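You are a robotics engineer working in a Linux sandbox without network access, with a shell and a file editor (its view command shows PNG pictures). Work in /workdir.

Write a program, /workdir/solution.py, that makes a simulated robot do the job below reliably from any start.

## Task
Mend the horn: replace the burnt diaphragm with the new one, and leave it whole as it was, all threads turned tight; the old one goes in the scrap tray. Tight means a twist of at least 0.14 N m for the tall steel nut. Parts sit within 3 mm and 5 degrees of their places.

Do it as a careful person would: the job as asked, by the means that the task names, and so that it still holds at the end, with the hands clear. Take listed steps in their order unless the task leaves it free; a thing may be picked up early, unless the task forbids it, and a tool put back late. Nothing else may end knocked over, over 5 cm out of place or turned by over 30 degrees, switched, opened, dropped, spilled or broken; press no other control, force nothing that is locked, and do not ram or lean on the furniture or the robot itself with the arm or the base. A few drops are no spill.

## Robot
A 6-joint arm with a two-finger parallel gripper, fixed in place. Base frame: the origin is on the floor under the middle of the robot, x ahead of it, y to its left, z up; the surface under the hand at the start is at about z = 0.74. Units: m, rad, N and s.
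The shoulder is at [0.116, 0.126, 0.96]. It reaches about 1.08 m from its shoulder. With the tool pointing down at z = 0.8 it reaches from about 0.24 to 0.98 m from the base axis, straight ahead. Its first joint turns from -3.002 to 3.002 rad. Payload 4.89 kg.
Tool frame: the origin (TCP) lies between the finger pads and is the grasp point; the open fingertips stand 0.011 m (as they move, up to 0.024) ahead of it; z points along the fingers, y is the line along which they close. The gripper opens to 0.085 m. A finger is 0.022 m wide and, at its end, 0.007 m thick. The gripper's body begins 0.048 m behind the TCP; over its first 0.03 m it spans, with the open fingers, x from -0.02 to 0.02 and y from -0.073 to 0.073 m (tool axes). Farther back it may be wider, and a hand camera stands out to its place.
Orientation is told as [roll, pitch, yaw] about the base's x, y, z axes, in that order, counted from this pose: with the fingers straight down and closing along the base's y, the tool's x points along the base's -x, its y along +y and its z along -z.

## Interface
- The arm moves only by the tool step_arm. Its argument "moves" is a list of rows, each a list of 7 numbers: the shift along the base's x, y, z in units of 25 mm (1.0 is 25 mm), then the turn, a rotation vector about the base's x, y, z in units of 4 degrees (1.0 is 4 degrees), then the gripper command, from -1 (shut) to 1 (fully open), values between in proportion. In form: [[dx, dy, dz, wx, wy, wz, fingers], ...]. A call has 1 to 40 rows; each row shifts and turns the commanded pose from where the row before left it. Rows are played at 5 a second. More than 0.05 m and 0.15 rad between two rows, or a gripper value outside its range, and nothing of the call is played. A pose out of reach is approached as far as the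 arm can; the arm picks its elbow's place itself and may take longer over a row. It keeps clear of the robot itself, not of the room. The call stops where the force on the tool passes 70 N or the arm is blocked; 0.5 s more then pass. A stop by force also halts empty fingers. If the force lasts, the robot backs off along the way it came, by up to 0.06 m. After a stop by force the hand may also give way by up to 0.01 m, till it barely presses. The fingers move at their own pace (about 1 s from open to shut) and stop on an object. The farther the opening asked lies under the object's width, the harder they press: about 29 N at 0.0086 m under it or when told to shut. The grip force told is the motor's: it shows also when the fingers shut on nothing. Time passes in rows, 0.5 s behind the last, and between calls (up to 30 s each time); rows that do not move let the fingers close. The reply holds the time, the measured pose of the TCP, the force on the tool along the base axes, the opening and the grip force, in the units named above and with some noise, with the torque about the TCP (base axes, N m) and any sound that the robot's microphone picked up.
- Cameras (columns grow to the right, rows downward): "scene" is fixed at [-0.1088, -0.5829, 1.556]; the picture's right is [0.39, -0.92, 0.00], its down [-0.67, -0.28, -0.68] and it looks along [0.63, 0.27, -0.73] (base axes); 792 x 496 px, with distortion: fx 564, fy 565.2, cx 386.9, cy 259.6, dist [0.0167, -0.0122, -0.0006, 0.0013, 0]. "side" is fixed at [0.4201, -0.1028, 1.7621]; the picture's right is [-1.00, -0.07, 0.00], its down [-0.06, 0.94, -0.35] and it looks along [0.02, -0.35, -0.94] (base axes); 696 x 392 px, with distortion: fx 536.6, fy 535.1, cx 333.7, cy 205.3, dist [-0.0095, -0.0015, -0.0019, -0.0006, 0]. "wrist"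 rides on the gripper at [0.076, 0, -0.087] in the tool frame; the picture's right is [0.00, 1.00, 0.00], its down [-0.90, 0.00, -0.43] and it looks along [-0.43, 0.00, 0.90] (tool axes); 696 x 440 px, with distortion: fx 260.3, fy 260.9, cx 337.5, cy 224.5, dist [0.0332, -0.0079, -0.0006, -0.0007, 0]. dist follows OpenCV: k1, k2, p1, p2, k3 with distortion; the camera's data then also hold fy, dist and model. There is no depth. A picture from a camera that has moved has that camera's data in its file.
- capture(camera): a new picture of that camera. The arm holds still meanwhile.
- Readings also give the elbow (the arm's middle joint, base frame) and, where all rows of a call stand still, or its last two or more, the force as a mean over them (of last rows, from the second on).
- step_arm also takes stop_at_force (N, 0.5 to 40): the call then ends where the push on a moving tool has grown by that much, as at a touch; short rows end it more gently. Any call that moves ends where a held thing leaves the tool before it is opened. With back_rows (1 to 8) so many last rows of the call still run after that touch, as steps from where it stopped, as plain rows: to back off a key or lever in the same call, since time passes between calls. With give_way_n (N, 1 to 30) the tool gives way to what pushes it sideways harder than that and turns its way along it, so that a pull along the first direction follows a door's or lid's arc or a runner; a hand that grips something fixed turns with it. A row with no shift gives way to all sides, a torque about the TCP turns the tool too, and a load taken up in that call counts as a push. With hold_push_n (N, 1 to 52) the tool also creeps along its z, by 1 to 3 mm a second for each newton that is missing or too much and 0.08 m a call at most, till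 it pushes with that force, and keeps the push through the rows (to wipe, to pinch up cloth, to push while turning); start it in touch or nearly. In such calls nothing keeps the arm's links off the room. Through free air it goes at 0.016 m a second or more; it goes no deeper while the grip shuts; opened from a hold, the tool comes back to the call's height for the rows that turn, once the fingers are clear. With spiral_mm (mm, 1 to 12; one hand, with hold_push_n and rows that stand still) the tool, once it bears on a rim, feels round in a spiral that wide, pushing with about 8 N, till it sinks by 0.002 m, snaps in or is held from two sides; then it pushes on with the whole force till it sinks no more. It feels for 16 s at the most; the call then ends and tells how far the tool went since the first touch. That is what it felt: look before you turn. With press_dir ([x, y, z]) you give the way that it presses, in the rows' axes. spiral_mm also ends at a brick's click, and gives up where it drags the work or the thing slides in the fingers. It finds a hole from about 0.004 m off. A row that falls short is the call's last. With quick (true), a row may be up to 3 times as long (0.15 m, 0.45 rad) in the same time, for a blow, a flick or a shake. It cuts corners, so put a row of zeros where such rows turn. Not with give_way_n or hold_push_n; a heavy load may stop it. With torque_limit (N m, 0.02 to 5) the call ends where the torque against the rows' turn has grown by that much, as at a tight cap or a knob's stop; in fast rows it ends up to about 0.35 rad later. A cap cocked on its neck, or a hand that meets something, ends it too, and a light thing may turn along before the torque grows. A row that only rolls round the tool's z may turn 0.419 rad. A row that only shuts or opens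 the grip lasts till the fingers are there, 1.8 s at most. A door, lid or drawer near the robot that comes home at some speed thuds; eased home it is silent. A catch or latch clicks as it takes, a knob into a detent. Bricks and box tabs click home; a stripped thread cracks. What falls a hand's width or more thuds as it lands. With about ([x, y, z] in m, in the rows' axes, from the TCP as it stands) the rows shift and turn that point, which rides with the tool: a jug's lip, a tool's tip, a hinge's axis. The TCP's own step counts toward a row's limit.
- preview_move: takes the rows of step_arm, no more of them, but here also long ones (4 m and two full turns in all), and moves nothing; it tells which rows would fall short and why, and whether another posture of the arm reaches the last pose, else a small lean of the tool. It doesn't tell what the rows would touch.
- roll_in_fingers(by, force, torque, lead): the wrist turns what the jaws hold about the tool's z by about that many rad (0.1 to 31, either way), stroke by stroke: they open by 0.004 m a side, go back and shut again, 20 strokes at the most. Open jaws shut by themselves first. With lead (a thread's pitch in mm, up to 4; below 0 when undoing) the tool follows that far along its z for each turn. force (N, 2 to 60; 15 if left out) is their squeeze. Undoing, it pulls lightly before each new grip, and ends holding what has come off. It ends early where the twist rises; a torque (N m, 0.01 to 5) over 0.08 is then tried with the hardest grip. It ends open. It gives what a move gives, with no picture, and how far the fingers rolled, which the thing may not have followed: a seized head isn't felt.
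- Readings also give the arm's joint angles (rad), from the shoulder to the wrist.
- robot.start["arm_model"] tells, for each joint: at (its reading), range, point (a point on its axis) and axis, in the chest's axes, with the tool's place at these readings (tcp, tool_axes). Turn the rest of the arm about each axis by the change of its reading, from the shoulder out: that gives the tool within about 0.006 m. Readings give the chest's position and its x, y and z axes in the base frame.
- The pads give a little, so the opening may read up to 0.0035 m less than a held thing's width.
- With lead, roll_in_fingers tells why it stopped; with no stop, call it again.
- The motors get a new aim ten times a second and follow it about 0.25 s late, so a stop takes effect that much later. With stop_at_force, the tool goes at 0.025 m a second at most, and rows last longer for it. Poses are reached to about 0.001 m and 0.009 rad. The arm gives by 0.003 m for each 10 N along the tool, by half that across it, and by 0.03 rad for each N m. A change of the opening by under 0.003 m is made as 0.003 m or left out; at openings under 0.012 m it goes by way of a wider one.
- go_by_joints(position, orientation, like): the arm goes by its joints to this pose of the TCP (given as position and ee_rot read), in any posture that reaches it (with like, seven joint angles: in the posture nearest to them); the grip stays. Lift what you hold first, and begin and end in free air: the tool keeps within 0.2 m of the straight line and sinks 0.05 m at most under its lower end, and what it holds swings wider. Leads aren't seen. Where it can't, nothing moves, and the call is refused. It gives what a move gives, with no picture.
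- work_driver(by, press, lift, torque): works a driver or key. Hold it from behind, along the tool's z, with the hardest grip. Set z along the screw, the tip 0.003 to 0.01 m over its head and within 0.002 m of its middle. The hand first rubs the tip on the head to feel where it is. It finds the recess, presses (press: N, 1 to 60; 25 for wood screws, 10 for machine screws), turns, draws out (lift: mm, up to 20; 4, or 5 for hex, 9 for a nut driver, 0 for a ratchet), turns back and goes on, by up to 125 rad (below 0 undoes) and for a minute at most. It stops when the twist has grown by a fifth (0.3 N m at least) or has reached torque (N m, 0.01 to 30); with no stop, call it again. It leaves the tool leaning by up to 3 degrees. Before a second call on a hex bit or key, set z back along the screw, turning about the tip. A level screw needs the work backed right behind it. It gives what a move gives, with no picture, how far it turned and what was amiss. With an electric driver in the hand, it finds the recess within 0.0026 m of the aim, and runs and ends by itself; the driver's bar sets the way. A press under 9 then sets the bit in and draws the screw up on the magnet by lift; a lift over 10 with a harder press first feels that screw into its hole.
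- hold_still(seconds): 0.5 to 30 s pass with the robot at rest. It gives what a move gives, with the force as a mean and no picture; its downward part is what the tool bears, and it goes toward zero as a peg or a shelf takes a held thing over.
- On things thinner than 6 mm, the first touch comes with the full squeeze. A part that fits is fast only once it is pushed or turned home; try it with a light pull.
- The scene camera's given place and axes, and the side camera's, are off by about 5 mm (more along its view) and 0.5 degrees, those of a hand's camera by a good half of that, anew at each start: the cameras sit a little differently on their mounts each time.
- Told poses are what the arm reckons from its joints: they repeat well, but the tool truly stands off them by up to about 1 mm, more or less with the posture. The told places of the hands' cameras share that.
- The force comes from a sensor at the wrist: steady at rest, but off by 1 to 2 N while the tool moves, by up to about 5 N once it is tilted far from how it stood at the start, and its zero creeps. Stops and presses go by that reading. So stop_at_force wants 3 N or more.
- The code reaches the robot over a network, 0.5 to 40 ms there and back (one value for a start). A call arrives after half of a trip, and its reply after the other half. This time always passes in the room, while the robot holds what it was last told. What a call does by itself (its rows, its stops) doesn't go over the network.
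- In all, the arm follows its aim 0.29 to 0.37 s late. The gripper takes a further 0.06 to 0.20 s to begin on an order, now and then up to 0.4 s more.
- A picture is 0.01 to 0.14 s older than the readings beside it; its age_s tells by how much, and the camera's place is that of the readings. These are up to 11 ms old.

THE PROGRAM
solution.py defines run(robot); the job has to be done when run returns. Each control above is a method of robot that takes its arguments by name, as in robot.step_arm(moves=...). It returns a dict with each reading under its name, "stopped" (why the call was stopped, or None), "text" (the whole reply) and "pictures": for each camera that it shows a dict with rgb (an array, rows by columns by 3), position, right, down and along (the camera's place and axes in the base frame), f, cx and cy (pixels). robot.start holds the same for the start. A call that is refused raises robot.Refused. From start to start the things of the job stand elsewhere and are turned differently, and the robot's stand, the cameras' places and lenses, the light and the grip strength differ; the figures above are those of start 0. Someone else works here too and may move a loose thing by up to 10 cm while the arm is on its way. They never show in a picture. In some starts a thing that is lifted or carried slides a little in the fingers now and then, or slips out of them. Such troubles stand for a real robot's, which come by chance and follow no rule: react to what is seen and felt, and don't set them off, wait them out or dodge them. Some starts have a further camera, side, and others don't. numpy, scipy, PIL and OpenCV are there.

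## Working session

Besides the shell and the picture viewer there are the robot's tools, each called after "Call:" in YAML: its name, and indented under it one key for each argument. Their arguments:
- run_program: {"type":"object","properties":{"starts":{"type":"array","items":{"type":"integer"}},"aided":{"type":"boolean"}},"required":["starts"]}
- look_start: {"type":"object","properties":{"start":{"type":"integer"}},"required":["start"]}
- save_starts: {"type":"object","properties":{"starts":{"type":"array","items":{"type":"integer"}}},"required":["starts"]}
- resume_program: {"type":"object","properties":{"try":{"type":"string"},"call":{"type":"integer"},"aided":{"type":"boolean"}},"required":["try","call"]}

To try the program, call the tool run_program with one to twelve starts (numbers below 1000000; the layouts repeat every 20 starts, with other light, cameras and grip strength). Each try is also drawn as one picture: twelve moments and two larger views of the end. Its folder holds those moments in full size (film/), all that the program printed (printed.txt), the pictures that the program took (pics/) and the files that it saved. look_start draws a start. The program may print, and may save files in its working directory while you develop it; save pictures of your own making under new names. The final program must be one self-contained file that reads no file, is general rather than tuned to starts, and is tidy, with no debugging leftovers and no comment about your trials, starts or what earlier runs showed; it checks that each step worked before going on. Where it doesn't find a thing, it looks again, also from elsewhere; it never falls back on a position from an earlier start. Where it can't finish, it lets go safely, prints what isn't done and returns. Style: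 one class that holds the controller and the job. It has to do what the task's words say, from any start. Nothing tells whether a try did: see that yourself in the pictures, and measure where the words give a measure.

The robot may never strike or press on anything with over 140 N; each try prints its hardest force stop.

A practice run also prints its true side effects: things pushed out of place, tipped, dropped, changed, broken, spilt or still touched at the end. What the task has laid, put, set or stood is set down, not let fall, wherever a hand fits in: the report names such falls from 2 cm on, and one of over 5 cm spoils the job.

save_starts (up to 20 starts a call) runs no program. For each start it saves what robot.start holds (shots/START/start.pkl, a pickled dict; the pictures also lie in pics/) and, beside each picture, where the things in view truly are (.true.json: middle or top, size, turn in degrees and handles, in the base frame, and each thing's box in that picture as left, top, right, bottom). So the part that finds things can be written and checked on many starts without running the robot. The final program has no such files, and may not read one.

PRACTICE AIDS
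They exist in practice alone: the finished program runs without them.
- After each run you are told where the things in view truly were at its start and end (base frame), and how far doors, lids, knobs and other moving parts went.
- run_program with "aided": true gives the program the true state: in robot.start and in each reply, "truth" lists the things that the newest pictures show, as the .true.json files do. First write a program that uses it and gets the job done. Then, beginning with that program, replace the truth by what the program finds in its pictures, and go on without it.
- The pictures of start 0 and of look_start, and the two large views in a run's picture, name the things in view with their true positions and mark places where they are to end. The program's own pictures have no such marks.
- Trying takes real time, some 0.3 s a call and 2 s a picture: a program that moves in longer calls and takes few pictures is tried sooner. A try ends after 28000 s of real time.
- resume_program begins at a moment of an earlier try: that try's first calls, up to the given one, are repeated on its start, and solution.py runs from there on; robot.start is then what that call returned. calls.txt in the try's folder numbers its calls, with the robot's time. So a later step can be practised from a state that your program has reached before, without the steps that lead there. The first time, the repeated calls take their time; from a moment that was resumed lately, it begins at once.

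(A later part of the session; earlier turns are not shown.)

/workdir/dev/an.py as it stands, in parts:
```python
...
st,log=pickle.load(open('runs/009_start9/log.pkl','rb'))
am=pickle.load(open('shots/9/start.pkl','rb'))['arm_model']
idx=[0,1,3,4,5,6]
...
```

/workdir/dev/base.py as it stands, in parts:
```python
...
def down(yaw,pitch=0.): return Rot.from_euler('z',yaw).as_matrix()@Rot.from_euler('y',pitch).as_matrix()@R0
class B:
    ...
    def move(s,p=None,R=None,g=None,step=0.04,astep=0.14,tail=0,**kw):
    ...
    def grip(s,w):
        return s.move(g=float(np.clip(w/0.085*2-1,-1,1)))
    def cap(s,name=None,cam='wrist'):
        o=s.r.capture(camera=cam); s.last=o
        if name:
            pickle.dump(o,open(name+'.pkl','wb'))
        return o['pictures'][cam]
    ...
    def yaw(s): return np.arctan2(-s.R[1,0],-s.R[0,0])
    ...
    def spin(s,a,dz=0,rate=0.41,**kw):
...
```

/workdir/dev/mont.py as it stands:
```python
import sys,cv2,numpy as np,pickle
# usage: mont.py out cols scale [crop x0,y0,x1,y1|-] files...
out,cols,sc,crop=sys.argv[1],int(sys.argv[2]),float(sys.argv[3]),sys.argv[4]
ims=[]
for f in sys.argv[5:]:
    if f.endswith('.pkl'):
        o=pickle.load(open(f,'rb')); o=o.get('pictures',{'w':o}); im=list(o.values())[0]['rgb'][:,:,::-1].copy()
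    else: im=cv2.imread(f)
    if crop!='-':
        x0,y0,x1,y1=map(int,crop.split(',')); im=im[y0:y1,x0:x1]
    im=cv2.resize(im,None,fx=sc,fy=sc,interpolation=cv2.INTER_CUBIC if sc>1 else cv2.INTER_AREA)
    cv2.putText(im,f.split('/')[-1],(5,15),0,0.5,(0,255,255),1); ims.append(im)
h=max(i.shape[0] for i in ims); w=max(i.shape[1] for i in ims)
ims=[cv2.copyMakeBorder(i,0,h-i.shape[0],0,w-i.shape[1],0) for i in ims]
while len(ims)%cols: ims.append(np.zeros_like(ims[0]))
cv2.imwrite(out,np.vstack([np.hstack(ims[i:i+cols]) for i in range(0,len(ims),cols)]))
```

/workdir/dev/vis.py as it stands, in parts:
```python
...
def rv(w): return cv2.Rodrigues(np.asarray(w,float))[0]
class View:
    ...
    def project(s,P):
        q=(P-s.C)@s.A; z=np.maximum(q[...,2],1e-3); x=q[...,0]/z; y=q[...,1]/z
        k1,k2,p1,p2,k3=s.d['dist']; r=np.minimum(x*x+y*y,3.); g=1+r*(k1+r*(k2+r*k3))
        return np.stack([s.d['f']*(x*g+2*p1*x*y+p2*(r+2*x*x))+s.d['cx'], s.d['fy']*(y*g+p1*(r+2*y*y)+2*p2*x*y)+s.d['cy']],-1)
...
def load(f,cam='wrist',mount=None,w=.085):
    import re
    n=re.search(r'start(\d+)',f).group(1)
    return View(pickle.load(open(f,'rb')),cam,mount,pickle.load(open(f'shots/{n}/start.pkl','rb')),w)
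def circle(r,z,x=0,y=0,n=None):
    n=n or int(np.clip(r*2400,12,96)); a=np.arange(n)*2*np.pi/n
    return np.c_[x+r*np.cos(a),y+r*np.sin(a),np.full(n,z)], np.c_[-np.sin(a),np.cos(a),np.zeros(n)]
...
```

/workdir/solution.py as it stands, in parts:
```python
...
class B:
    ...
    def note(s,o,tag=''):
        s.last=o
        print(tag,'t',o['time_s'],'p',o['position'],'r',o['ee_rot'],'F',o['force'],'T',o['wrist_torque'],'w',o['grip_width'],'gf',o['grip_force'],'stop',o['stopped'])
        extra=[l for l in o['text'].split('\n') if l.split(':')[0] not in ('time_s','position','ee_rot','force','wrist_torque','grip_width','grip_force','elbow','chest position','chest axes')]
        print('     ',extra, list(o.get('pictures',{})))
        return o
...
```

Call:
resume_program:
  try: "009_start9"
  call: 412
  aided: true

```text
start 9: the program ran to its end; ended at 1136 s after 70 calls; force stops 0; side effects: none; picture: runs/011_start9/film.png
truly, at the start (base frame, m): new diaphragm middle [0.589, 0.083, 0.773], turned -49.0 degrees; blue rear cover middle [0.584, 0.26, 0.864], turned -90.0 degrees; tall steel nut middle [0.626, 0.26, 0.866], turned -90.0 degrees; tall steel nut middle [0.563, 0.296, 0.866], turned -90.0 degrees; tall steel nut middle [0.563, 0.224, 0.866], turned -90.0 degrees; scrap tray top [0.469, -0.066, 0.744], turned -107.0 degrees; horn body middle [0.584, 0.26, 0.799], turned -90.0 degrees; green spares carton middle [0.589, 0.083, 0.752], turned -74.0 degrees; scrap tray middle [0.469, -0.066, 0.751], turned -107.0 degrees; horn tweeter leaflet middle [0.879, 0.176, 0.873], turned -76.0 degrees
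truly, at the end (base frame, m): blue rear cover middle [0.583, 0.26, 0.864], turned -91.0 degrees; tall steel nut middle [0.626, 0.26, 0.866], turned 64.0 degrees; tall steel nut middle [0.45, 0.45, 0.756], turned -91.0 degrees; tall steel nut middle [0.45, 0.5, 0.756], turned 157.0 degrees; burnt diaphragm middle [0.47, -0.066, 0.753], turned -106.0 degrees; scrap tray top [0.469, -0.066, 0.744], turned -107.0 degrees; horn body middle [0.584, 0.26, 0.799], turned -90.0 degrees; green spares carton middle [0.589, 0.083, 0.752], turned -74.0 degrees; horn tweeter leaflet middle [0.879, 0.176, 0.873], turned -76.0 degrees; scrap tray middle [0.469, -0.066, 0.751], turned -107.0 degrees
0.31 w 0.0189  []
move 1114.1 z 0.8944 yaw -2.656 q6 2.875 F [-0.6, -2.2, 0.5] Tz 0.12 w 0.0189  []
still 1116.6 z 0.8944 yaw -2.658 q6 2.875 F [0.4, -1.4, 0.0] Tz 0.12 w 0.0189  []
   TRUE tall steel nut [0.626, 0.26, 0.866] [0.02, 0.02, 0.033] 53.0 0 [0.85, 0.883]
   TRUE tall steel nut [0.45, 0.45, 0.756] [0.02, 0.02, 0.033] -91.0 0 [0.74, 0.773]
   TRUE tall steel nut [0.45, 0.5, 0.756] [0.02, 0.02, 0.033] 157.0 0 [0.74, 0.773]
   TRUE horn body [0.584, 0.26, 0.799] [0.17, 0.17, 0.118] -90.0 0 [0.74, 0.858]
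move 1117.6 z 0.8944 yaw -2.658 q6 2.875 F [-0.3, -0.9, -0.1] Tz 0.02 w 0.0275  []
move 1119.0 z 0.8944 yaw -2.658 q6 2.875 F [-0.5, -1.3, 0.0] Tz 0.02 w 0.0275  []
move 1120.5 z 0.8944 yaw -2.656 q6 2.873 F [-0.1, -0.2, -0.2] Tz 0.06 w 0.0189  []
move 1121.9 z 0.8944 yaw -2.654 q6 2.871 F [-0.6, -1.4, 0.6] Tz 0.14 w 0.0189  []
spin 1122.8 z 0.8944 yaw -2.639 q6 2.857 F [0.0, -0.9, -0.2] Tz -0.09 w 0.0189  []
spin 1123.6 z 0.8944 yaw -2.625 q6 2.841 F [-0.1, -1.7, -0.3] Tz -0.11 w 0.0185  []
spin 1124.4 z 0.8944 yaw -2.602 q6 2.819 F [-0.8, -1.4, -0.2] Tz -0.17 w 0.0185  []
spin 1125.2 z 0.8944 yaw -2.586 q6 2.803 F [-1.2, -1.1, 0.3] Tz -0.24 w 0.0185  []
spin 1126.1 z 0.8944 yaw -2.566 q6 2.78 F [0.2, -0.4, 0.2] Tz -0.22 w 0.0185  []
spin 1126.9 z 0.8944 yaw -2.545 q6 2.761 F [-0.6, -1.0, 0.4] Tz -0.24 w 0.0185  []
spin 1127.8 z 0.8944 yaw -2.529 q6 2.744 F [0.8, -1.1, -0.7] Tz -0.28 w 0.0189  []
spin 1128.6 z 0.8944 yaw -2.506 q6 2.721 F [0.8, -0.5, 0.0] Tz -0.21 w 0.0189  []
spin 1129.4 z 0.8944 yaw -2.484 q6 2.7 F [-1.0, -0.7, 1.6] Tz -0.2 w 0.0189  []
spin 1130.2 z 0.8944 yaw -2.466 q6 2.683 F [0.6, -0.9, 0.4] Tz -0.22 w 0.0189  []
spin 1131.1 z 0.8944 yaw -2.444 q6 2.66 F [0.6, -0.5, 0.5] Tz -0.14 w 0.0189  []
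spin 1131.9 z 0.8944 yaw -2.428 q6 2.644 F [0.2, -0.6, 0.3] Tz -0.17 w 0.0189  []
spin 1132.7 z 0.8944 yaw -2.405 q6 2.621 F [-0.6, -0.9, 0.5] Tz -0.12 w 0.0189  []
spin 1133.6 z 0.8944 yaw -2.382 q6 2.599 F [-0.6, -1.0, 0.6] Tz -0.11 w 0.0189  []
   TRUE tall steel nut [0.626, 0.26, 0.866] [0.02, 0.02, 0.033] 64.0 0 [0.85, 0.883]
   TRUE tall steel nut [0.45, 0.45, 0.756] [0.02, 0.02, 0.033] -91.0 0 [0.74, 0.773]
   TRUE tall steel nut [0.45, 0.5, 0.756] [0.02, 0.02, 0.033] 157.0 0 [0.74, 0.773]
   TRUE horn body [0.584, 0.26, 0.799] [0.17, 0.17, 0.118] -90.0 0 [0.74, 0.858]
move 1134.6 z 0.8944 yaw -2.382 q6 2.599 F [-0.6, -1.1, 0.1] Tz 0.02 w 0.0296  []
move 1135.9 z 0.9947 yaw -2.382 q6 2.599 F [0.3, -0.8, -1.2] Tz 0.01 w 0.0296  []
```

```bash
cd /workdir; head -62 runs/011_start9/printed.txt | cut -c1-200
```

```text
move 1024.7 z 0.8912 yaw -0.333 q6 0.545 F [0.0, -0.6, 0.1] Tz 0.02 w 0.0273  []
move 1025.5 z 0.8951 yaw -0.333 q6 0.546 F [0.3, -0.3, 0.0] Tz 0.02 w 0.0273  []
spin 1028.0 z 0.8948 yaw 3.013 q6 -2.796 F [0.0, -1.8, -0.5] Tz 0.02 w 0.0273  []
move 1029.2 z 0.8948 yaw 3.013 q6 -2.796 F [0.1, -2.1, -0.6] Tz 0.03 w 0.0195  []
spin 1037.4 z 0.8948 yaw 1.153 q6 -0.942 F [3.7, 0.7, 0.0] Tz 0.04 w 0.0195  []
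spin 1045.7 z 0.8945 yaw -0.7 q6 0.916 F [-0.2, -0.3, 0.2] Tz 0.02 w 0.0189  []
spin 1053.9 z 0.8943 yaw -2.559 q6 2.773 F [2.9, 0.3, -0.6] Tz 0.05 w 0.0189  []
move 1054.9 z 0.8951 yaw -2.559 q6 2.773 F [0.5, -0.7, -1.0] Tz 0.01 w 0.0275  []
spin 1058.3 z 0.8949 yaw 3.016 q6 -2.8 F [0.2, -1.3, -0.5] Tz 0.03 w 0.0275  []
move 1059.6 z 0.895 yaw 3.016 q6 -2.8 F [0.1, -1.0, -0.3] Tz 0.02 w 0.0191  []
spin 1067.8 z 0.8949 yaw 1.152 q6 -0.939 F [4.4, 0.7, 0.4] Tz 0.03 w 0.0189  []
spin 1076.0 z 0.8947 yaw -0.698 q6 0.913 F [1.0, -3.7, -0.2] Tz 0.05 w 0.0185  []
spin 1083.1 z 0.8945 yaw -2.185 q6 2.403 F [0.7, -1.5, -0.1] Tz -0.07 w 0.0185 stopped in row 31: the torque grew by the amount asked; the commanded pose is now the meas []
time_s: 1083.1
position: [0.6258, 0.2599, 0.8945]
ee_rot: [0.007, -0.005, -2.185]
force: [0.7, -1.5, -0.1]
wrist_torque: [0.23, -0.05, -0.07]
grip_width: 0.0185
grip_force: 35.4
joint angles: [0.218, 0.431, 0.0, 1.705, 2.136, 1.58, 2.403]
elbow: [0.2321, 0.0449, 1.3461]
joints allow a turn about the tool's z of: [0.524, -5.411]
chest position: [0.0001, -0.0001, 0.9602]
chest axes: [[1.0, 0.0, 0.0], [0.0, 1.0, 0.0], [0.0, 0.0, 1.0]]
stopped in row 31: the torque grew by the amount asked; the commanded pose is now the measured one
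still 1084.2 z 0.8945 yaw -2.182 q6 2.4 F [-0.6, -1.1, 0.3] Tz 0.01 w 0.0185  []
   TRUE tall steel nut [0.626, 0.26, 0.866] [0.02, 0.02, 0.033] 77.0 0 [0.85, 0.883]
   TRUE tall steel nut [0.45, 0.45, 0.756] [0.02, 0.02, 0.033] -91.0 0 [0.74, 0.773]
   TRUE tall steel nut [0.45, 0.5, 0.756] [0.02, 0.02, 0.033] 157.0 0 [0.74, 0.773]
spin 1085.0 z 0.8945 yaw -2.206 q6 2.423 F [0.7, -1.4, 0.1] Tz 0.14 w 0.0185  []
move 1086.1 z 0.8945 yaw -2.208 q6 2.424 F [-1.4, -1.4, 1.9] Tz 0.06 w 0.0185  []
spin 1086.9 z 0.8945 yaw -2.232 q6 2.449 F [-0.3, -0.6, 0.2] Tz 0.16 w 0.0185  []
move 1087.9 z 0.8945 yaw -2.234 q6 2.452 F [-0.4, -0.6, 0.4] Tz 0.08 w 0.0185  []
spin 1088.8 z 0.8945 yaw -2.267 q6 2.484 F [-0.4, -1.0, 0.6] Tz 0.14 w 0.0185  []
move 1089.8 z 0.8945 yaw -2.269 q6 2.485 F [1.0, -1.3, -0.4] Tz 0.04 w 0.0185  []
spin 1090.6 z 0.8945 yaw -2.292 q6 2.508 F [0.9, -1.2, -0.4] Tz 0.17 w 0.0185  []
move 1091.7 z 0.8945 yaw -2.295 q6 2.51 F [0.9, -1.5, -0.5] Tz 0.04 w 0.0185  []
spin 1092.5 z 0.8945 yaw -2.326 q6 2.543 F [0.9, -0.9, -0.2] Tz 0.18 w 0.0185  []
move 1093.5 z 0.8945 yaw -2.33 q6 2.545 F [0.9, -0.5, -0.3] Tz 0.07 w 0.0185  []
spin 1094.4 z 0.8945 yaw -2.351 q6 2.567 F [1.0, -1.3, -0.1] Tz 0.2 w 0.0185  []
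move 1095.4 z 0.8945 yaw -2.354 q6 2.571 F [1.0, -1.6, -0.1] Tz 0.08 w 0.0185  []
spin 1096.2 z 0.8945 yaw -2.384 q6 2.601 F [0.4, -0.9, 0.8] Tz 0.19 w 0.0185  []
move 1097.3 z 0.8945 yaw -2.388 q6 2.604 F [0.3, -0.2, 0.6] Tz 0.13 w 0.0185  []
spin 1098.1 z 0.8945 yaw -2.409 q6 2.625 F [0.7, -0.7, 0.1] Tz 0.21 w 0.0185  []
move 1099.1 z 0.8945 yaw -2.412 q6 2.628 F [0.1, -0.1, 0.3] Tz 0.16 w 0.0185  []
spin 1100.0 z 0.8945 yaw -2.442 q6 2.656 F [0.8, -0.8, -0.3] Tz 0.23 w 0.0185  []
move 1101.0 z 0.8945 yaw -2.445 q6 2.662 F [0.4, -1.5, -0.2] Tz 0.1 w 0.0185  []
spin 1101.8 z 0.8945 yaw -2.473 q6 2.688 F [-0.2, -1.2, -0.5] Tz 0.27 w 0.0185  []
move 1102.9 z 0.8945 yaw -2.477 q6 2.693 F [-0.4, -1.3, 0.0] Tz 0.1 w 0.0185  []
spin 1103.7 z 0.8945 yaw -2.501 q6 2.717 F [-0.3, -1.7, -0.4] Tz 0.3 w 0.0185  []
move 1104.7 z 0.8944 yaw -2.508 q6 2.724 F [0.4, -0.9, -0.2] Tz 0.12 w 0.0189  []
spin 1105.6 z 0.8944 yaw -2.527 q6 2.744 F [-0.1, -0.2, 0.0] Tz 0.27 w 0.0189  []
move 1106.6 z 0.8944 yaw -2.531 q6 2.747 F [0.5, -0.1, -0.2] Tz 0.11 w 0.0189  []
spin 1107.4 z 0.8944 yaw -2.558 q6 2.775 F [-0.4, -2.0, 0.4] Tz 0.28 w 0.0189  []
move 1108.5 z 0.8944 yaw -2.564 q6 2.779 F [0.0, -2.2, 0.1] Tz 0.08 w 0.0189  []
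spin 1109.3 z 0.8944 yaw -2.59 q6 2.805 F [0.3, -0.4, -0.3] Tz 0.34 w 0.0189  []
move 1110.3 z 0.8944 yaw -2.595 q6 2.81 F [0.8, -1.0, -0.4] Tz 0.1 w 0.0189  []
spin 1111.2 z 0.8944 yaw -2.62 q6 2.838 F [-0.1, -0.4, -0.6] Tz 0.35 w 0.0189  []
move 1112.2 z 0.8944 yaw -2.625 q6 2.843 F [-0.1, 0.4, -0.5] Tz 0.19 w 0.0189  []
spin 1113.0 z 0.8944 yaw -2.651 q6 2.869 F [-0.3, -1.3, 0.1] Tz 0.31 w 0.0189  []
move 1114.1 z 0.8944 yaw -2.656 q6 2.875 F [-0.6, -2.2, 0.5] Tz 0.12 w 0.0189  []
```

```bash
cd /workdir; grep -n "capture" runs/011_start9/calls.txt | tail -3; cat dev/base.py > solution.py; cat >> solution.py <<'E'
def run(robot):
    b=B(robot); b.g=-1
    def note(o,tag=''):
        b.last=o; print(tag,'yaw',o['ee_rot'][2],'Tz',o['wrist_torque'][2],(o['stopped'] or '')[:30], [l for l in o['text'].split('\n') if l.split(':')[0] not in ('time_s','position','ee_rot','force','wrist_torque','grip_width','grip_force','elbow','chest position','chest axes','joint angles',"joints allow a turn about the tool's z of")]); return o
    b.note=note
    b.grip(0.027); b.move([0.626,0.26,0.895],down(b.yaw())); b.spin(3.0); b.grip(0)
    for k in range(20):
        o=b.spin(-0.12,rate=0.03)
        if k%4==3: b.cap(); print([t['yaw'] for t in b.last['truth'] if 'steel' in t['name'] or 'body' in t['name']])
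    b.grip(0.03); b.move(b.p+[0,0,0.1])
E
```

```text
427:427 1084.2 s capture
461:461 1116.6 s capture
480:480 1133.6 s capture
```

Call:
resume_program:
  try: "011_start9"
  call: 479
  aided: true

```text
start 9: the program ran to its end; ended at 1170 s after 31 calls; force stops 0; side effects: none; picture: runs/012_start9/film.png
truly, at the start (base frame, m): new diaphragm middle [0.589, 0.083, 0.773], turned -49.0 degrees; blue rear cover middle [0.584, 0.26, 0.864], turned -90.0 degrees; tall steel nut middle [0.626, 0.26, 0.866], turned -90.0 degrees; tall steel nut middle [0.563, 0.296, 0.866], turned -90.0 degrees; tall steel nut middle [0.563, 0.224, 0.866], turned -90.0 degrees; scrap tray top [0.469, -0.066, 0.744], turned -107.0 degrees; horn body middle [0.584, 0.26, 0.799], turned -90.0 degrees; green spares carton middle [0.589, 0.083, 0.752], turned -74.0 degrees; scrap tray middle [0.469, -0.066, 0.751], turned -107.0 degrees; horn tweeter leaflet middle [0.879, 0.176, 0.873], turned -76.0 degrees
truly, at the end (base frame, m): blue rear cover middle [0.583, 0.26, 0.864], turned -91.0 degrees; tall steel nut middle [0.626, 0.26, 0.866], turned 43.0 degrees; tall steel nut middle [0.45, 0.45, 0.756], turned -91.0 degrees; tall steel nut middle [0.45, 0.5, 0.756], turned 157.0 degrees; burnt diaphragm middle [0.47, -0.066, 0.753], turned -106.0 degrees; scrap tray top [0.469, -0.066, 0.744], turned -107.0 degrees; horn body middle [0.584, 0.26, 0.799], turned -90.0 degrees; green spares carton middle [0.589, 0.083, 0.752], turned -74.0 degrees; horn tweeter leaflet middle [0.879, 0.176, 0.873], turned -76.0 degrees; scrap tray middle [0.469, -0.066, 0.751], turned -107.0 degrees
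move yaw -2.382 Tz 0.02  ['mean force: [-0.52, -1.28, 0.08]']
move yaw -2.382 Tz 0.02  []
spin yaw 0.627 Tz 0.02  []
move yaw 0.628 Tz 0.03  ['mean force: [-0.15, -1.01, -0.05]']
spin yaw 0.512 Tz 0.23  []
spin yaw 0.394 Tz 0.3  []
spin yaw 0.272 Tz 0.29  []
spin yaw 0.152 Tz 0.26  []
[50.0, -91.0, 157.0, -90.0]
spin yaw 0.03 Tz 0.17  []
spin yaw -0.092 Tz 0.1  []
spin yaw -0.217 Tz -0.02  []
spin yaw -0.326 Tz 0.27  []
[50.0, 157.0, -90.0]
spin yaw -0.445 Tz 0.34  []
spin yaw -0.566 Tz 0.34  []
spin yaw -0.691 Tz 0.27  []
spin yaw -0.811 Tz 0.18  []
[46.0, 157.0, -90.0]
spin yaw -0.936 Tz 0.11  []
spin yaw -1.058 Tz 0.03  []
spin yaw -1.17 Tz 0.19  []
spin yaw -1.288 Tz 0.38  []
[45.0, 157.0, -90.0]
spin yaw -1.407 Tz 0.31  []
spin yaw -1.531 Tz 0.25  []
spin yaw -1.653 Tz 0.18  []
spin yaw -1.773 Tz 0.09  []
[43.0, 157.0, -90.0]
move yaw -1.78 Tz 0.03  ['mean force: [1.72, -1.15, 0.04]']
move yaw -1.782 Tz 0.01  []
```

```bash
cd /workdir; cat > dev/g3.py <<'E'
import sys,json,glob; sys.path.insert(0,'dev')
from vis import *
np.set_printoptions(linewidth=200,suppress=True,precision=2)
cal=pickle.load(open('dev/cal.pkl','rb'))
def ch(v,P):
    uv=v.project(np.atleast_2d(P)).astype(np.float32); c=cv2.remap(cv2.GaussianBlur(v.rgb,(0,0),1),uv[None,:,0],uv[None,:,1],cv2.INTER_LINEAR)[0]+6
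    a=np.log(c[:,0]/c[:,1]); b=np.log(c[:,2]/c[:,1]); return '[%.2f..%.2f %.2f..%.2f g%d..%d]'%(*np.percentile(a,[8,92]),*np.percentile(b,[8,92]),*np.percentile(c[:,1],[8,92]))
for s in cal:
    x=cal[s]; m=x[4:10]
    v=load(f'runs/010_start{s}/v0.pkl',mount=m)
    print(s,'blue',ch(v,circle(.025,.867,*x[:2])[0]),'wood',ch(v,circle(.125,.74,*x[:2])[0][30:66]),end=' ')
    f=f'runs/010_start{s}/d1.pkl'; T={t['name']:t for t in pickle.load(open(f,'rb'))['truth']}; t=T['new diaphragm']; v=load(f,mount=m); c=t['centre']; y=np.radians(t['yaw']+90)
    print('rim',ch(v,circle(.023,.775,*c[:2])[0]),'dome',ch(v,circle(.011,.779,*c[:2])[0]),'tab',ch(v,[c[0]-.0295*np.cos(y),c[1]-.0295*np.sin(y),.773]),end=' ')
    f=f'runs/010_start{s}/d0.pkl'; T=[t for t in pickle.load(open(f,'rb'))['truth'] if 'tray' in t['name'] and 'centre' in t]; v=load(f,mount=m)
    if T: print('tray',ch(v,circle(.03,.744,*T[0]['centre'][:2])[0]),end='')
    print()
x=cal[9]; m=x[4:10]
v=load('runs/006_start9/old0.pkl',mount=m); print('old rim',ch(v,circle(.023,.853,*x[:2])[0]),'dome',ch(v,circle(.011,.857,*x[:2])[0]),'plate',ch(v,circle(.045,.845,*x[:2])[0]))
v=load('runs/008_start9/r3.pkl',mount=m); print('ring',ch(v,circle(.0235,.863,*x[:2])[0]))
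for s in range(20):
    T={}
    for f in glob.glob(f'shots/{s}/pics/*.true.json'):
        j=json.load(open(f)); j=j if isinstance(j,list) else j.get('things',j)
        for t in j:
            if 'centre' in t: T[t['name']]=t
    h=T['horn body']; H=np.array(h['centre'][:2]); y=np.radians(h['yaw']+90); Rm=rv([0,0,-y])[:2,:2]
    print(s,H,h['yaw'],[(k.split()[-1],Rm@(np.array(T[k]['centre'][:2])-H),T[k]['yaw']-h['yaw']) for k in ('horn tweeter leaflet','new diaphragm','scrap tray') if k in T])
E
python dev/g3.py; python dev/mont.py dev/a.png 3 8 300,215,380,315 runs/008_start9/n1.pkl runs/005_start9/held1.pkl runs/005_start9/held2.pkl
```

```text
9 blue [-0.32..-0.21 0.32..0.40 g33..52] wood [0.10..0.11 -0.28..-0.25 g139..170] rim [0.02..0.03 -0.23..-0.19 g113..177] dome [-0.04..-0.01 -0.08..-0.00 g73..211] tab [0.99..0.99 -0.17..-0.17 g43..43] tray [0.00..0.00 0.00..0.00 g6..6]
0 blue [-0.28..-0.18 0.37..0.43 g27..41] wood [0.14..0.16 -0.25..-0.22 g122..144] rim [0.06..0.07 -0.24..-0.15 g63..171] dome [0.00..0.03 -0.07..0.02 g78..175] tab [1.15..1.15 -0.11..-0.11 g44..44] tray [0.72..0.82 -0.04..-0.02 g58..84]
1 blue [-0.32..-0.20 0.37..0.47 g23..39] wood [0.11..0.13 -0.23..-0.20 g95..123] rim [0.03..0.04 -0.23..-0.14 g44..134] dome [-0.02..0.01 -0.05..0.03 g58..123] tab [0.98..0.98 -0.18..-0.18 g26..26] tray [0.80..0.95 -0.07..-0.03 g62..77]
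2 blue [-0.34..-0.24 0.38..0.46 g33..54] wood [0.07..0.08 -0.21..-0.18 g135..168] rim [-0.02..-0.00 -0.17..-0.13 g102..163] dome [-0.08..-0.04 -0.02..0.03 g73..206] tab [1.12..1.12 -0.15..-0.15 g33..33] tray [0.00..0.00 0.00..0.00 g6..6]
10 blue [-0.33..-0.21 0.38..0.48 g22..38] wood [0.13..0.15 -0.23..-0.20 g113..139] rim [0.04..0.06 -0.18..-0.15 g72..138] dome [-0.02..0.02 -0.03..0.03 g59..176] tab [1.19..1.19 -0.08..-0.08 g29..29] tray [0.60..0.68 -0.03..0.01 g59..80]
12 blue [-0.37..-0.18 0.32..0.44 g24..41] wood [-0.43..0.12 -0.27..-0.17 g49..152] rim [0.01..0.03 -0.22..-0.17 g61..168] dome [-0.04..0.00 -0.05..0.01 g66..193] tab [1.09..1.09 -0.18..-0.18 g31..31] tray [0.84..0.96 -0.11..-0.07 g63..75]
15 blue [-0.26..-0.15 0.34..0.42 g31..51] wood [0.15..0.16 -0.25..-0.22 g131..160] rim [0.06..0.08 -0.23..-0.16 g66..169] dome [0.01..0.05 -0.05..0.01 g72..187] tab [1.14..1.14 -0.11..-0.11 g35..35] tray [0.88..1.01 -0.11..-0.07 g65..85]
19 blue [-0.32..-0.24 0.41..0.48 g35..56] wood [0.08..0.09 -0.17..-0.14 g124..169] rim [-0.00..0.00 -0.14..-0.10 g87..156] dome [-0.06..-0.04 0.02..0.07 g66..203] tab [1.14..1.14 -0.06..-0.06 g32..32] tray [0.79..0.91 -0.01..0.03 g75..86]
old rim [0.10..0.14 -0.47..-0.36 g23..42] dome [0.21..0.34 -0.34..-0.19 g9..17] plate [-0.05..0.00 -0.11..-0.02 g39..108]
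ring [0.63..0.65 -0.90..-0.77 g36..58]
0 [ 0.6 -0.3] -135.0 [('diaphragm', array([-0.07, -0.19]), 0.0)]Traceback (most recent call last):
  File "/workdir/dev/g3.py", line 26, in <module>
    h=T['horn body']; H=np.array(h['centre'][:2]); y=np.radians(h['yaw']+90); Rm=rv([0,0,-y])[:2,:2]
      ~^^^^^^^^^^^^^
KeyError: 'horn body'
```

View /workdir/dev/a.png

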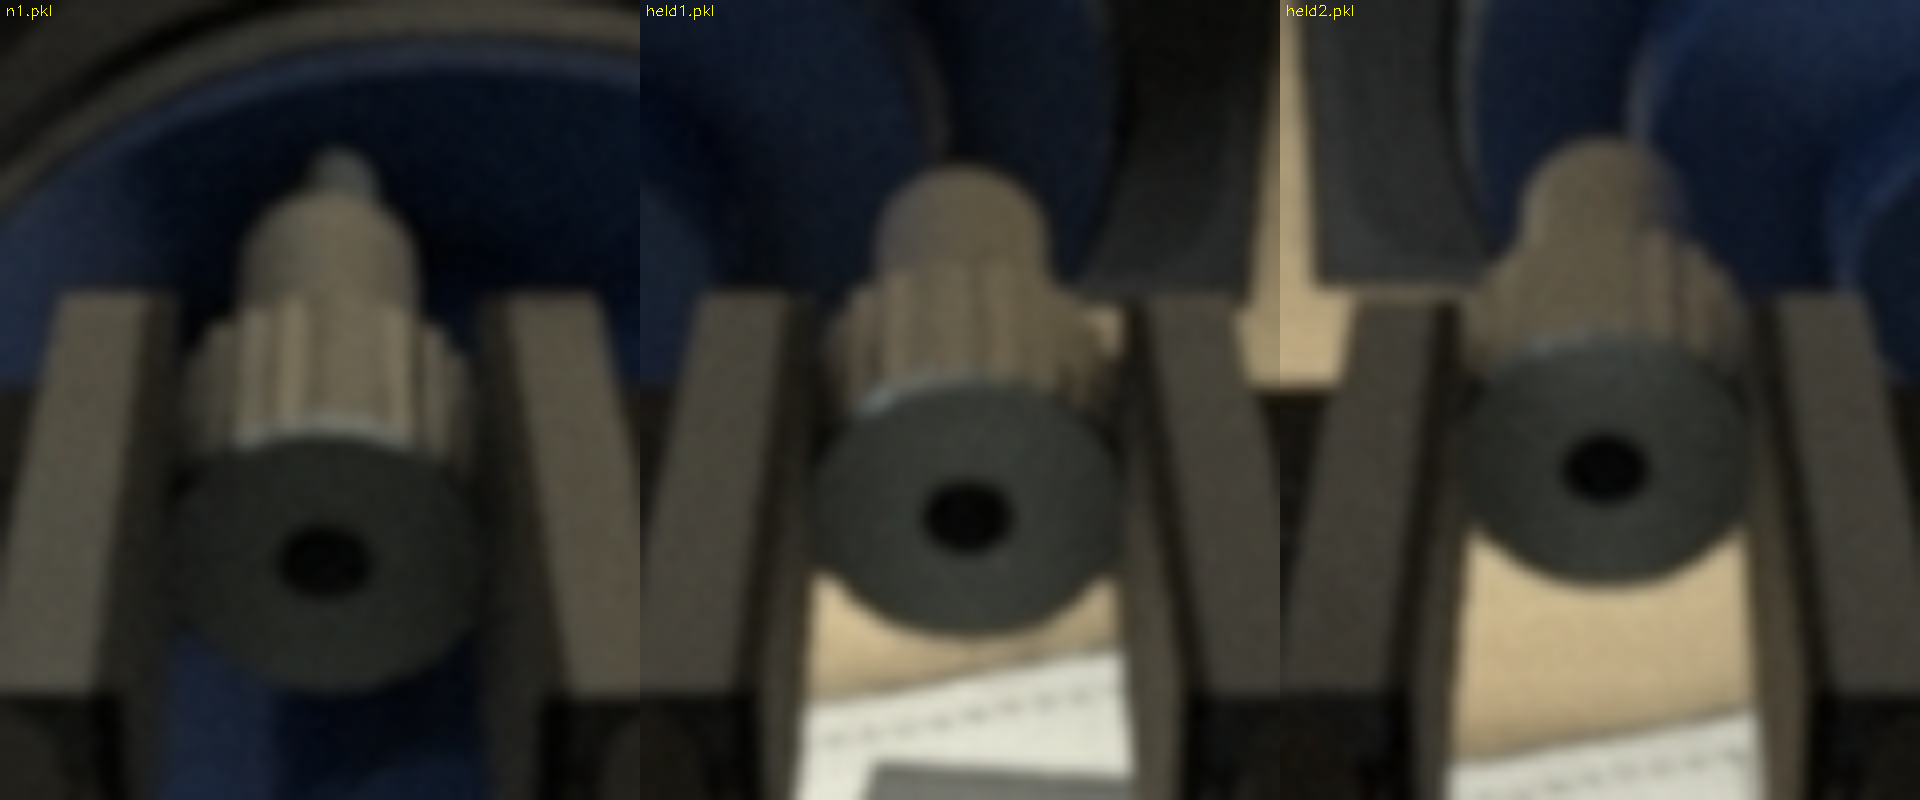

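```bash
mkdir -p /workdir/dev && cd /workdir && cat > dev/sol.py <<'E'
"""Mends the horn: swaps its burnt diaphragm for the new one and closes it again.

Poses are 4 x 4 matrices in the base frame. The hand's frame has its origin at the
TCP, z pointing back along the fingers, y along their closing and the camera on its
-x side. A part's frame has its origin under its middle and z up. The horn's frame
lies on its top plate, with the red mark on the -x side. Units: m, rad, N.
"""
from functools import partial
from types import SimpleNamespace as Record

import cv2
import numpy as np
from numpy.linalg import inv, norm
from scipy.ndimage import gaussian_filter1d, maximum_filter
from scipy.spatial.transform import Rotation


def frame(x=0.0, y=0.0, z=0.0, yaw=0.0, lean=(0.0, 0.0)):
    pose = np.eye(4)
    pose[:3, :3] = Rotation.from_euler('xyz', [*lean, yaw]).as_matrix()
    pose[:3, 3] = x, y, z
    return pose


def nudged(pose, change, axes):
    """The pose shifted and turned about its origin by six numbers along the axes."""
    result = pose.copy()
    result[:3, :3] = Rotation.from_rotvec(axes @ change[3:]).as_matrix() @ pose[:3, :3]
    result[:3, 3] += axes @ change[:3]
    return result


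def apply(pose, points):
    return points @ pose[:3, :3].T + pose[:3, 3]


def wrap(angle):
    return (angle + np.pi) % (2 * np.pi) - np.pi


def heading(pose):
    return np.arctan2(pose[1, 0], pose[0, 0])


def tilt(pose):
    return np.arccos(np.clip(pose[2, 2], -1, 1))


def apart(a, b):
    """The level distance between two poses."""
    return norm(a[:2, 3] - b[:2, 3])


def circle(radius, z, x=0.0, y=0.0, dark=0):
    """Edge points: place, tangent, and 1 where the inside is darker (-1: brighter)."""
    count = int(np.clip(radius * 2000, 12, 80))
    c, s = np.cos(np.arange(count) * 2 * np.pi / count), np.sin(np.arange(count) * 2 * np.pi / count)
    one = np.ones(count)
    return np.c_[x + radius * c, y + radius * s, z * one, -s, c, 0 * one, dark * one]


def line(start, end, count, dark=0):
    way = np.subtract(end, start)
    return np.c_[np.linspace(start, end, count), np.tile([*way / norm(way), dark], (count, 1))]


def square(half, z):
    corners = [(half, -half, z), (half, half, z), (-half, half, z), (-half, -half, z)]
    return np.vstack([line(corners[k - 1], corners[k], 26, 1)[1:-1] for k in range(4)])


BENCH = 0.74
PLATE = 0.105                       # the horn's top plate over the bench
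CARTON = 0.024
TRAY_FLOOR = 0.004
STUDS = [(0.042 * np.cos(a), 0.042 * np.sin(a)) for a in np.radians([0, 120, 240])]
PINS = [(0.024 * np.cos(a), 0.024 * np.sin(a)) for a in np.radians([60, 270])]
PITCH = 0.001
TIGHT = 0.22                        # N m, with a good margin over the 0.14 asked for
ROLL = 2.85                         # how far the last joint is used to either side

# A kind of thing. edges: see circle. solids: upright cylinders (x, y, radius, foot, top).
# paint: places of a known colour. grasp: the TCP's height over its origin. sole: how far
# it reaches under its origin. opening, squeeze, width: the fingers before and in the grip,
# and what they then read. turns: its symmetry (0: round). catch: the height over its seat
# at which it rests on the pins or studs when it misses them.
NUT = Record(
    edges=np.vstack([circle(0.0096, 0.033), circle(0.0025, 0.033, dark=1), circle(0.0065, 0)]),
    solids=[(0, 0, 0.0065, 0, 0.018), (0, 0, 0.01, 0.017, 0.033)],
    paint={'grey': circle(0.006, 0.033)}, radius=0.01, turns=0,
    grasp=0.045, sole=0, opening=0.03, squeeze=0, width=0.0195, catch=0.003)
COVER = Record(
    edges=np.vstack([circle(0.0515, 0.0045), circle(0.015, 0.038), circle(0.033, 0.022)]
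                    + [circle(0.003, 0.005, x, y) for x, y in STUDS]),
    solids=[(0, 0, 0.0515, 0, 0.0045), (0, 0, 0.033, 0, 0.022), (0, 0, 0.015, 0, 0.038)],
    paint={'blue': circle(0.025, 0.022)[::3]}, radius=0.052, turns=3,
    grasp=0.0485, sole=0, opening=0.046, squeeze=0, width=0.0295, catch=0.013)
RING = Record(
    edges=np.vstack([circle(0.028, 0.01), circle(0.028, 0), circle(0.019, 0.01)]),
    solids=[(0, 0, 0.028, 0, 0.01)],
    paint={'orange': circle(0.0235, 0.01)[::2]}, radius=0.028, turns=0,
    grasp=0.023, sole=0, opening=0.068, squeeze=0.051, width=0.052, catch=0.007)
DIAPHRAGM = Record(
    edges=np.vstack([circle(0.028, 0.008), circle(0.028, 0), circle(0.018, 0.008)]
                    + [circle(0.0017, 0.008, x, y, dark=1) for x, y in PINS]
                    + [line((-0.03, y, 0.002), (-0.03, y, 0.007), 4) for y in (-0.0055, 0.0055)]),
    solids=[(0, 0, 0.028, 0, 0.008), (0, 0, 0.014, 0, 0.011), (0, 0, 0.008, 0, 0.014)],
    paint={'red': line((-0.029, -0.004, 0.007), (-0.029, 0.004, 0.007), 5)}, radius=0.03, turns=1,
    grasp=0.0218, sole=0.003, opening=0.068, squeeze=0.052, width=0.055, catch=0.0065)
HORN = Record(
    edges=np.vstack([square(0.0849, -0.0981), circle(0.052, 0), circle(0.0163, 0, dark=-1),
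                     circle(0.018, 0, dark=1), circle(0.0045, 0, x=-0.036)]),
    solids=[(0, 0, 0.052, -0.035, 0)], paint={})
HORN_BULK = [(0, 0, 0.054, -0.06, 0.013), (0, 0, 0.075, -0.09, -0.06), (0, 0, 0.105, -PLATE, -0.09)]

# How far a fit may go from its guess: along x, y, z, then about them.
LEVEL = np.array([0.005, 0.005, 0, 0, 0, 0.1])
FREE = np.array([0.005, 0.005, 0.005, 0.1, 0.1, 0.1])
HELD = np.array([0.003, 0.0005, 0.002, 0.005, 0.05, 0.05])
MOUNT = np.array([0.003, 0.003, 0.005, 0.006, 0.006, 0.006])


class HornMender:
    """The arm, its cameras and the job. A step that fails raises RuntimeError and is tried again."""

    def __init__(self, robot):
        self.robot = robot
        self.read(robot.start)
        self.aim = self.hand.copy()
        self.opening = 0.085
        model = robot.start['arm_model']
        self.axis = np.array(model['point'][0][:2])
        self.sidestep = (np.array(model['tcp'][:2]) - self.axis) @ model['axis'][1][:2]
        self.mount = np.eye(4)      # correction to the hand camera's told pose
        self.bench = BENCH
        self.horn = None
        self.floor_plan = None
        self.tray = None
        self.held = None
        self.in_hand = None         # the held part's pose in the hand's frame
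        self.nuts = [self.part(f'nut {n + 1}', NUT, frame(x, y, 0.005))
                     for n, (x, y) in enumerate(STUDS)]
        self.cover = self.part('the cover', COVER, frame())
        self.ring = self.part('the foam ring', RING, frame(z=0.008))
        self.burnt = self.part('the burnt diaphragm', DIAPHRAGM, frame())
        self.spare = self.part('the new diaphragm', DIAPHRAGM, frame(), fitted=False)
        self.parts = [*self.nuts, self.cover, self.ring, self.burnt, self.spare]

    @staticmethod
    def part(name, kind, seat, fitted=True):
        return Record(name=name, kind=kind, seat=seat, fitted=fitted, pose=None)

    # ---------------------------------------------------------------- the arm

    def read(self, reply):
        self.hand = frame(*reply['position'], reply['ee_rot'][2], reply['ee_rot'][:2])
        self.joints = reply['joint angles']
        self.force = np.array(reply['force'])
        self.twist = reply['wrist_torque'][2]
        self.width = reply['grip_width']

    def play(self, poses, **options):
        """Goes through the poses, a row each. Returns why the arm stopped, or None."""
        fingers = float(np.clip(self.opening / 0.0425 - 1, -1, 1))
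        for first in range(0, len(poses), 40):
            rows, last = [], self.aim
            for pose in poses[first:first + 40]:
                shift = (pose[:3, 3] - last[:3, 3]) / 0.025
                turn = Rotation.from_matrix(pose[:3, :3] @ last[:3, :3].T).as_rotvec()
                rows.append([*shift.round(7).tolist(), *(np.degrees(turn) / 4).round(7).tolist(), fingers])
                last = pose
            reply = self.robot.step_arm(moves=rows, **options)
            self.read(reply)
            self.aim = self.hand.copy() if reply['stopped'] else last
            if self.held:
                self.held.pose = self.hand @ self.in_hand
                if self.held.kind.squeeze == 0 and self.width < self.held.kind.width - 0.008:
                    self.lose()
            if reply['stopped']:
                return reply['stopped']
        return None

    def lose(self):
        part, self.held = self.held, None
        raise RuntimeError(f'{part.name} has left the fingers')

    def easy_yaw(self, pose):
        """The hand's yaw at that place with the last joint in the middle of its range."""
        x, y = pose[:2, 3] - self.axis
        return np.arctan2(y, x) - np.arcsin(np.clip(self.sidestep / np.hypot(x, y), -1, 1))

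    def roll(self, pose):
        """The last joint's angle at that pose of the hand."""
        return wrap(self.easy_yaw(pose) - heading(pose))

    def path(self, goal, stride):
        """Poses on the straight way to the goal, turning the way that the last joint allows."""
        shift = goal[:3, 3] - self.aim[:3, 3]
        yaw = self.easy_yaw(goal) - self.roll(goal) - self.easy_yaw(self.aim) + self.roll(self.aim)
        lean = Rotation.from_matrix((frame(yaw=-yaw) @ goal)[:3, :3] @ self.aim[:3, :3].T).as_rotvec()
        count = int(max(norm(shift) / stride, (abs(yaw) + norm(lean)) / 0.14)) + 1
        poses = []
        for share in np.arange(1, count + 1) / count:
            pose = nudged(self.aim, share * np.r_[shift, lean], np.eye(3))
            poses.append(nudged(pose, np.r_[np.zeros(5), share * yaw], np.eye(3)))
        return poses

    def move(self, goal, stride=0.035):
        """A move through free air, ending at rest."""
        poses = self.path(goal, stride)
        stopped = self.play(poses + poses[-1:] * 2)
        if stopped:
            raise RuntimeError(stopped)

    def rise(self, height, stride=0.01):
        self.move(frame(z=height) @ self.aim, stride)

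    def travel(self, goal):
        """Moves to the goal, over the horn's top if it is not close by."""
        if apart(goal, self.aim) > 0.02 or abs(wrap(heading(goal) - heading(self.aim))) > 0.3:
            height = max(self.bench + PLATE + 0.1, goal[2, 3])
            if self.aim[2, 3] < height - 0.002:
                self.rise(height - self.aim[2, 3], 0.025)
            if goal[2, 3] < height - 0.002:
                self.move(frame(z=height - goal[2, 3]) @ goal)
        self.move(goal, 0.025)

    def settle(self, goal, hang):
        """Corrects the aim till the point that hangs so far under the TCP is truly in place."""
        tip = np.array([0, 0, -hang])
        self.move(goal)
        for _ in range(4):
            lean = Rotation.from_matrix(goal[:3, :3] @ self.hand[:3, :3].T).as_rotvec()
            miss = apply(goal, tip) - apply(self.hand, tip)
            if norm(miss[:2]) < 0.0003 and norm(lean) < 0.012:
                return
            self.move(nudged(self.aim, 0.7 * np.r_[goal[:3, 3] - self.hand[:3, 3], lean], np.eye(3)))

    def lower(self, depth, force=3.0, stride=0.0015):
        """Goes down by the depth at most. Tells whether it met something."""
        goal = frame(z=-depth) @ self.aim
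        unloaded = self.force[2]
        while self.play(self.path(goal, stride), stop_at_force=force):
            height = self.hand[2, 3]
            if self.force[2] - unloaded > force / 2:
                return True
            if self.play(self.path(frame(z=-0.001) @ self.aim, stride) + [frame(z=-0.001) @ self.aim]) \
                    or self.force[2] - unloaded > 1.2 or height < goal[2, 3] + 0.001:
                return True
        return False

    def fingers(self, opening):
        self.opening = opening
        self.play([self.aim])

    def spin(self, angle, rate=0.41, climb=0.0, **options):
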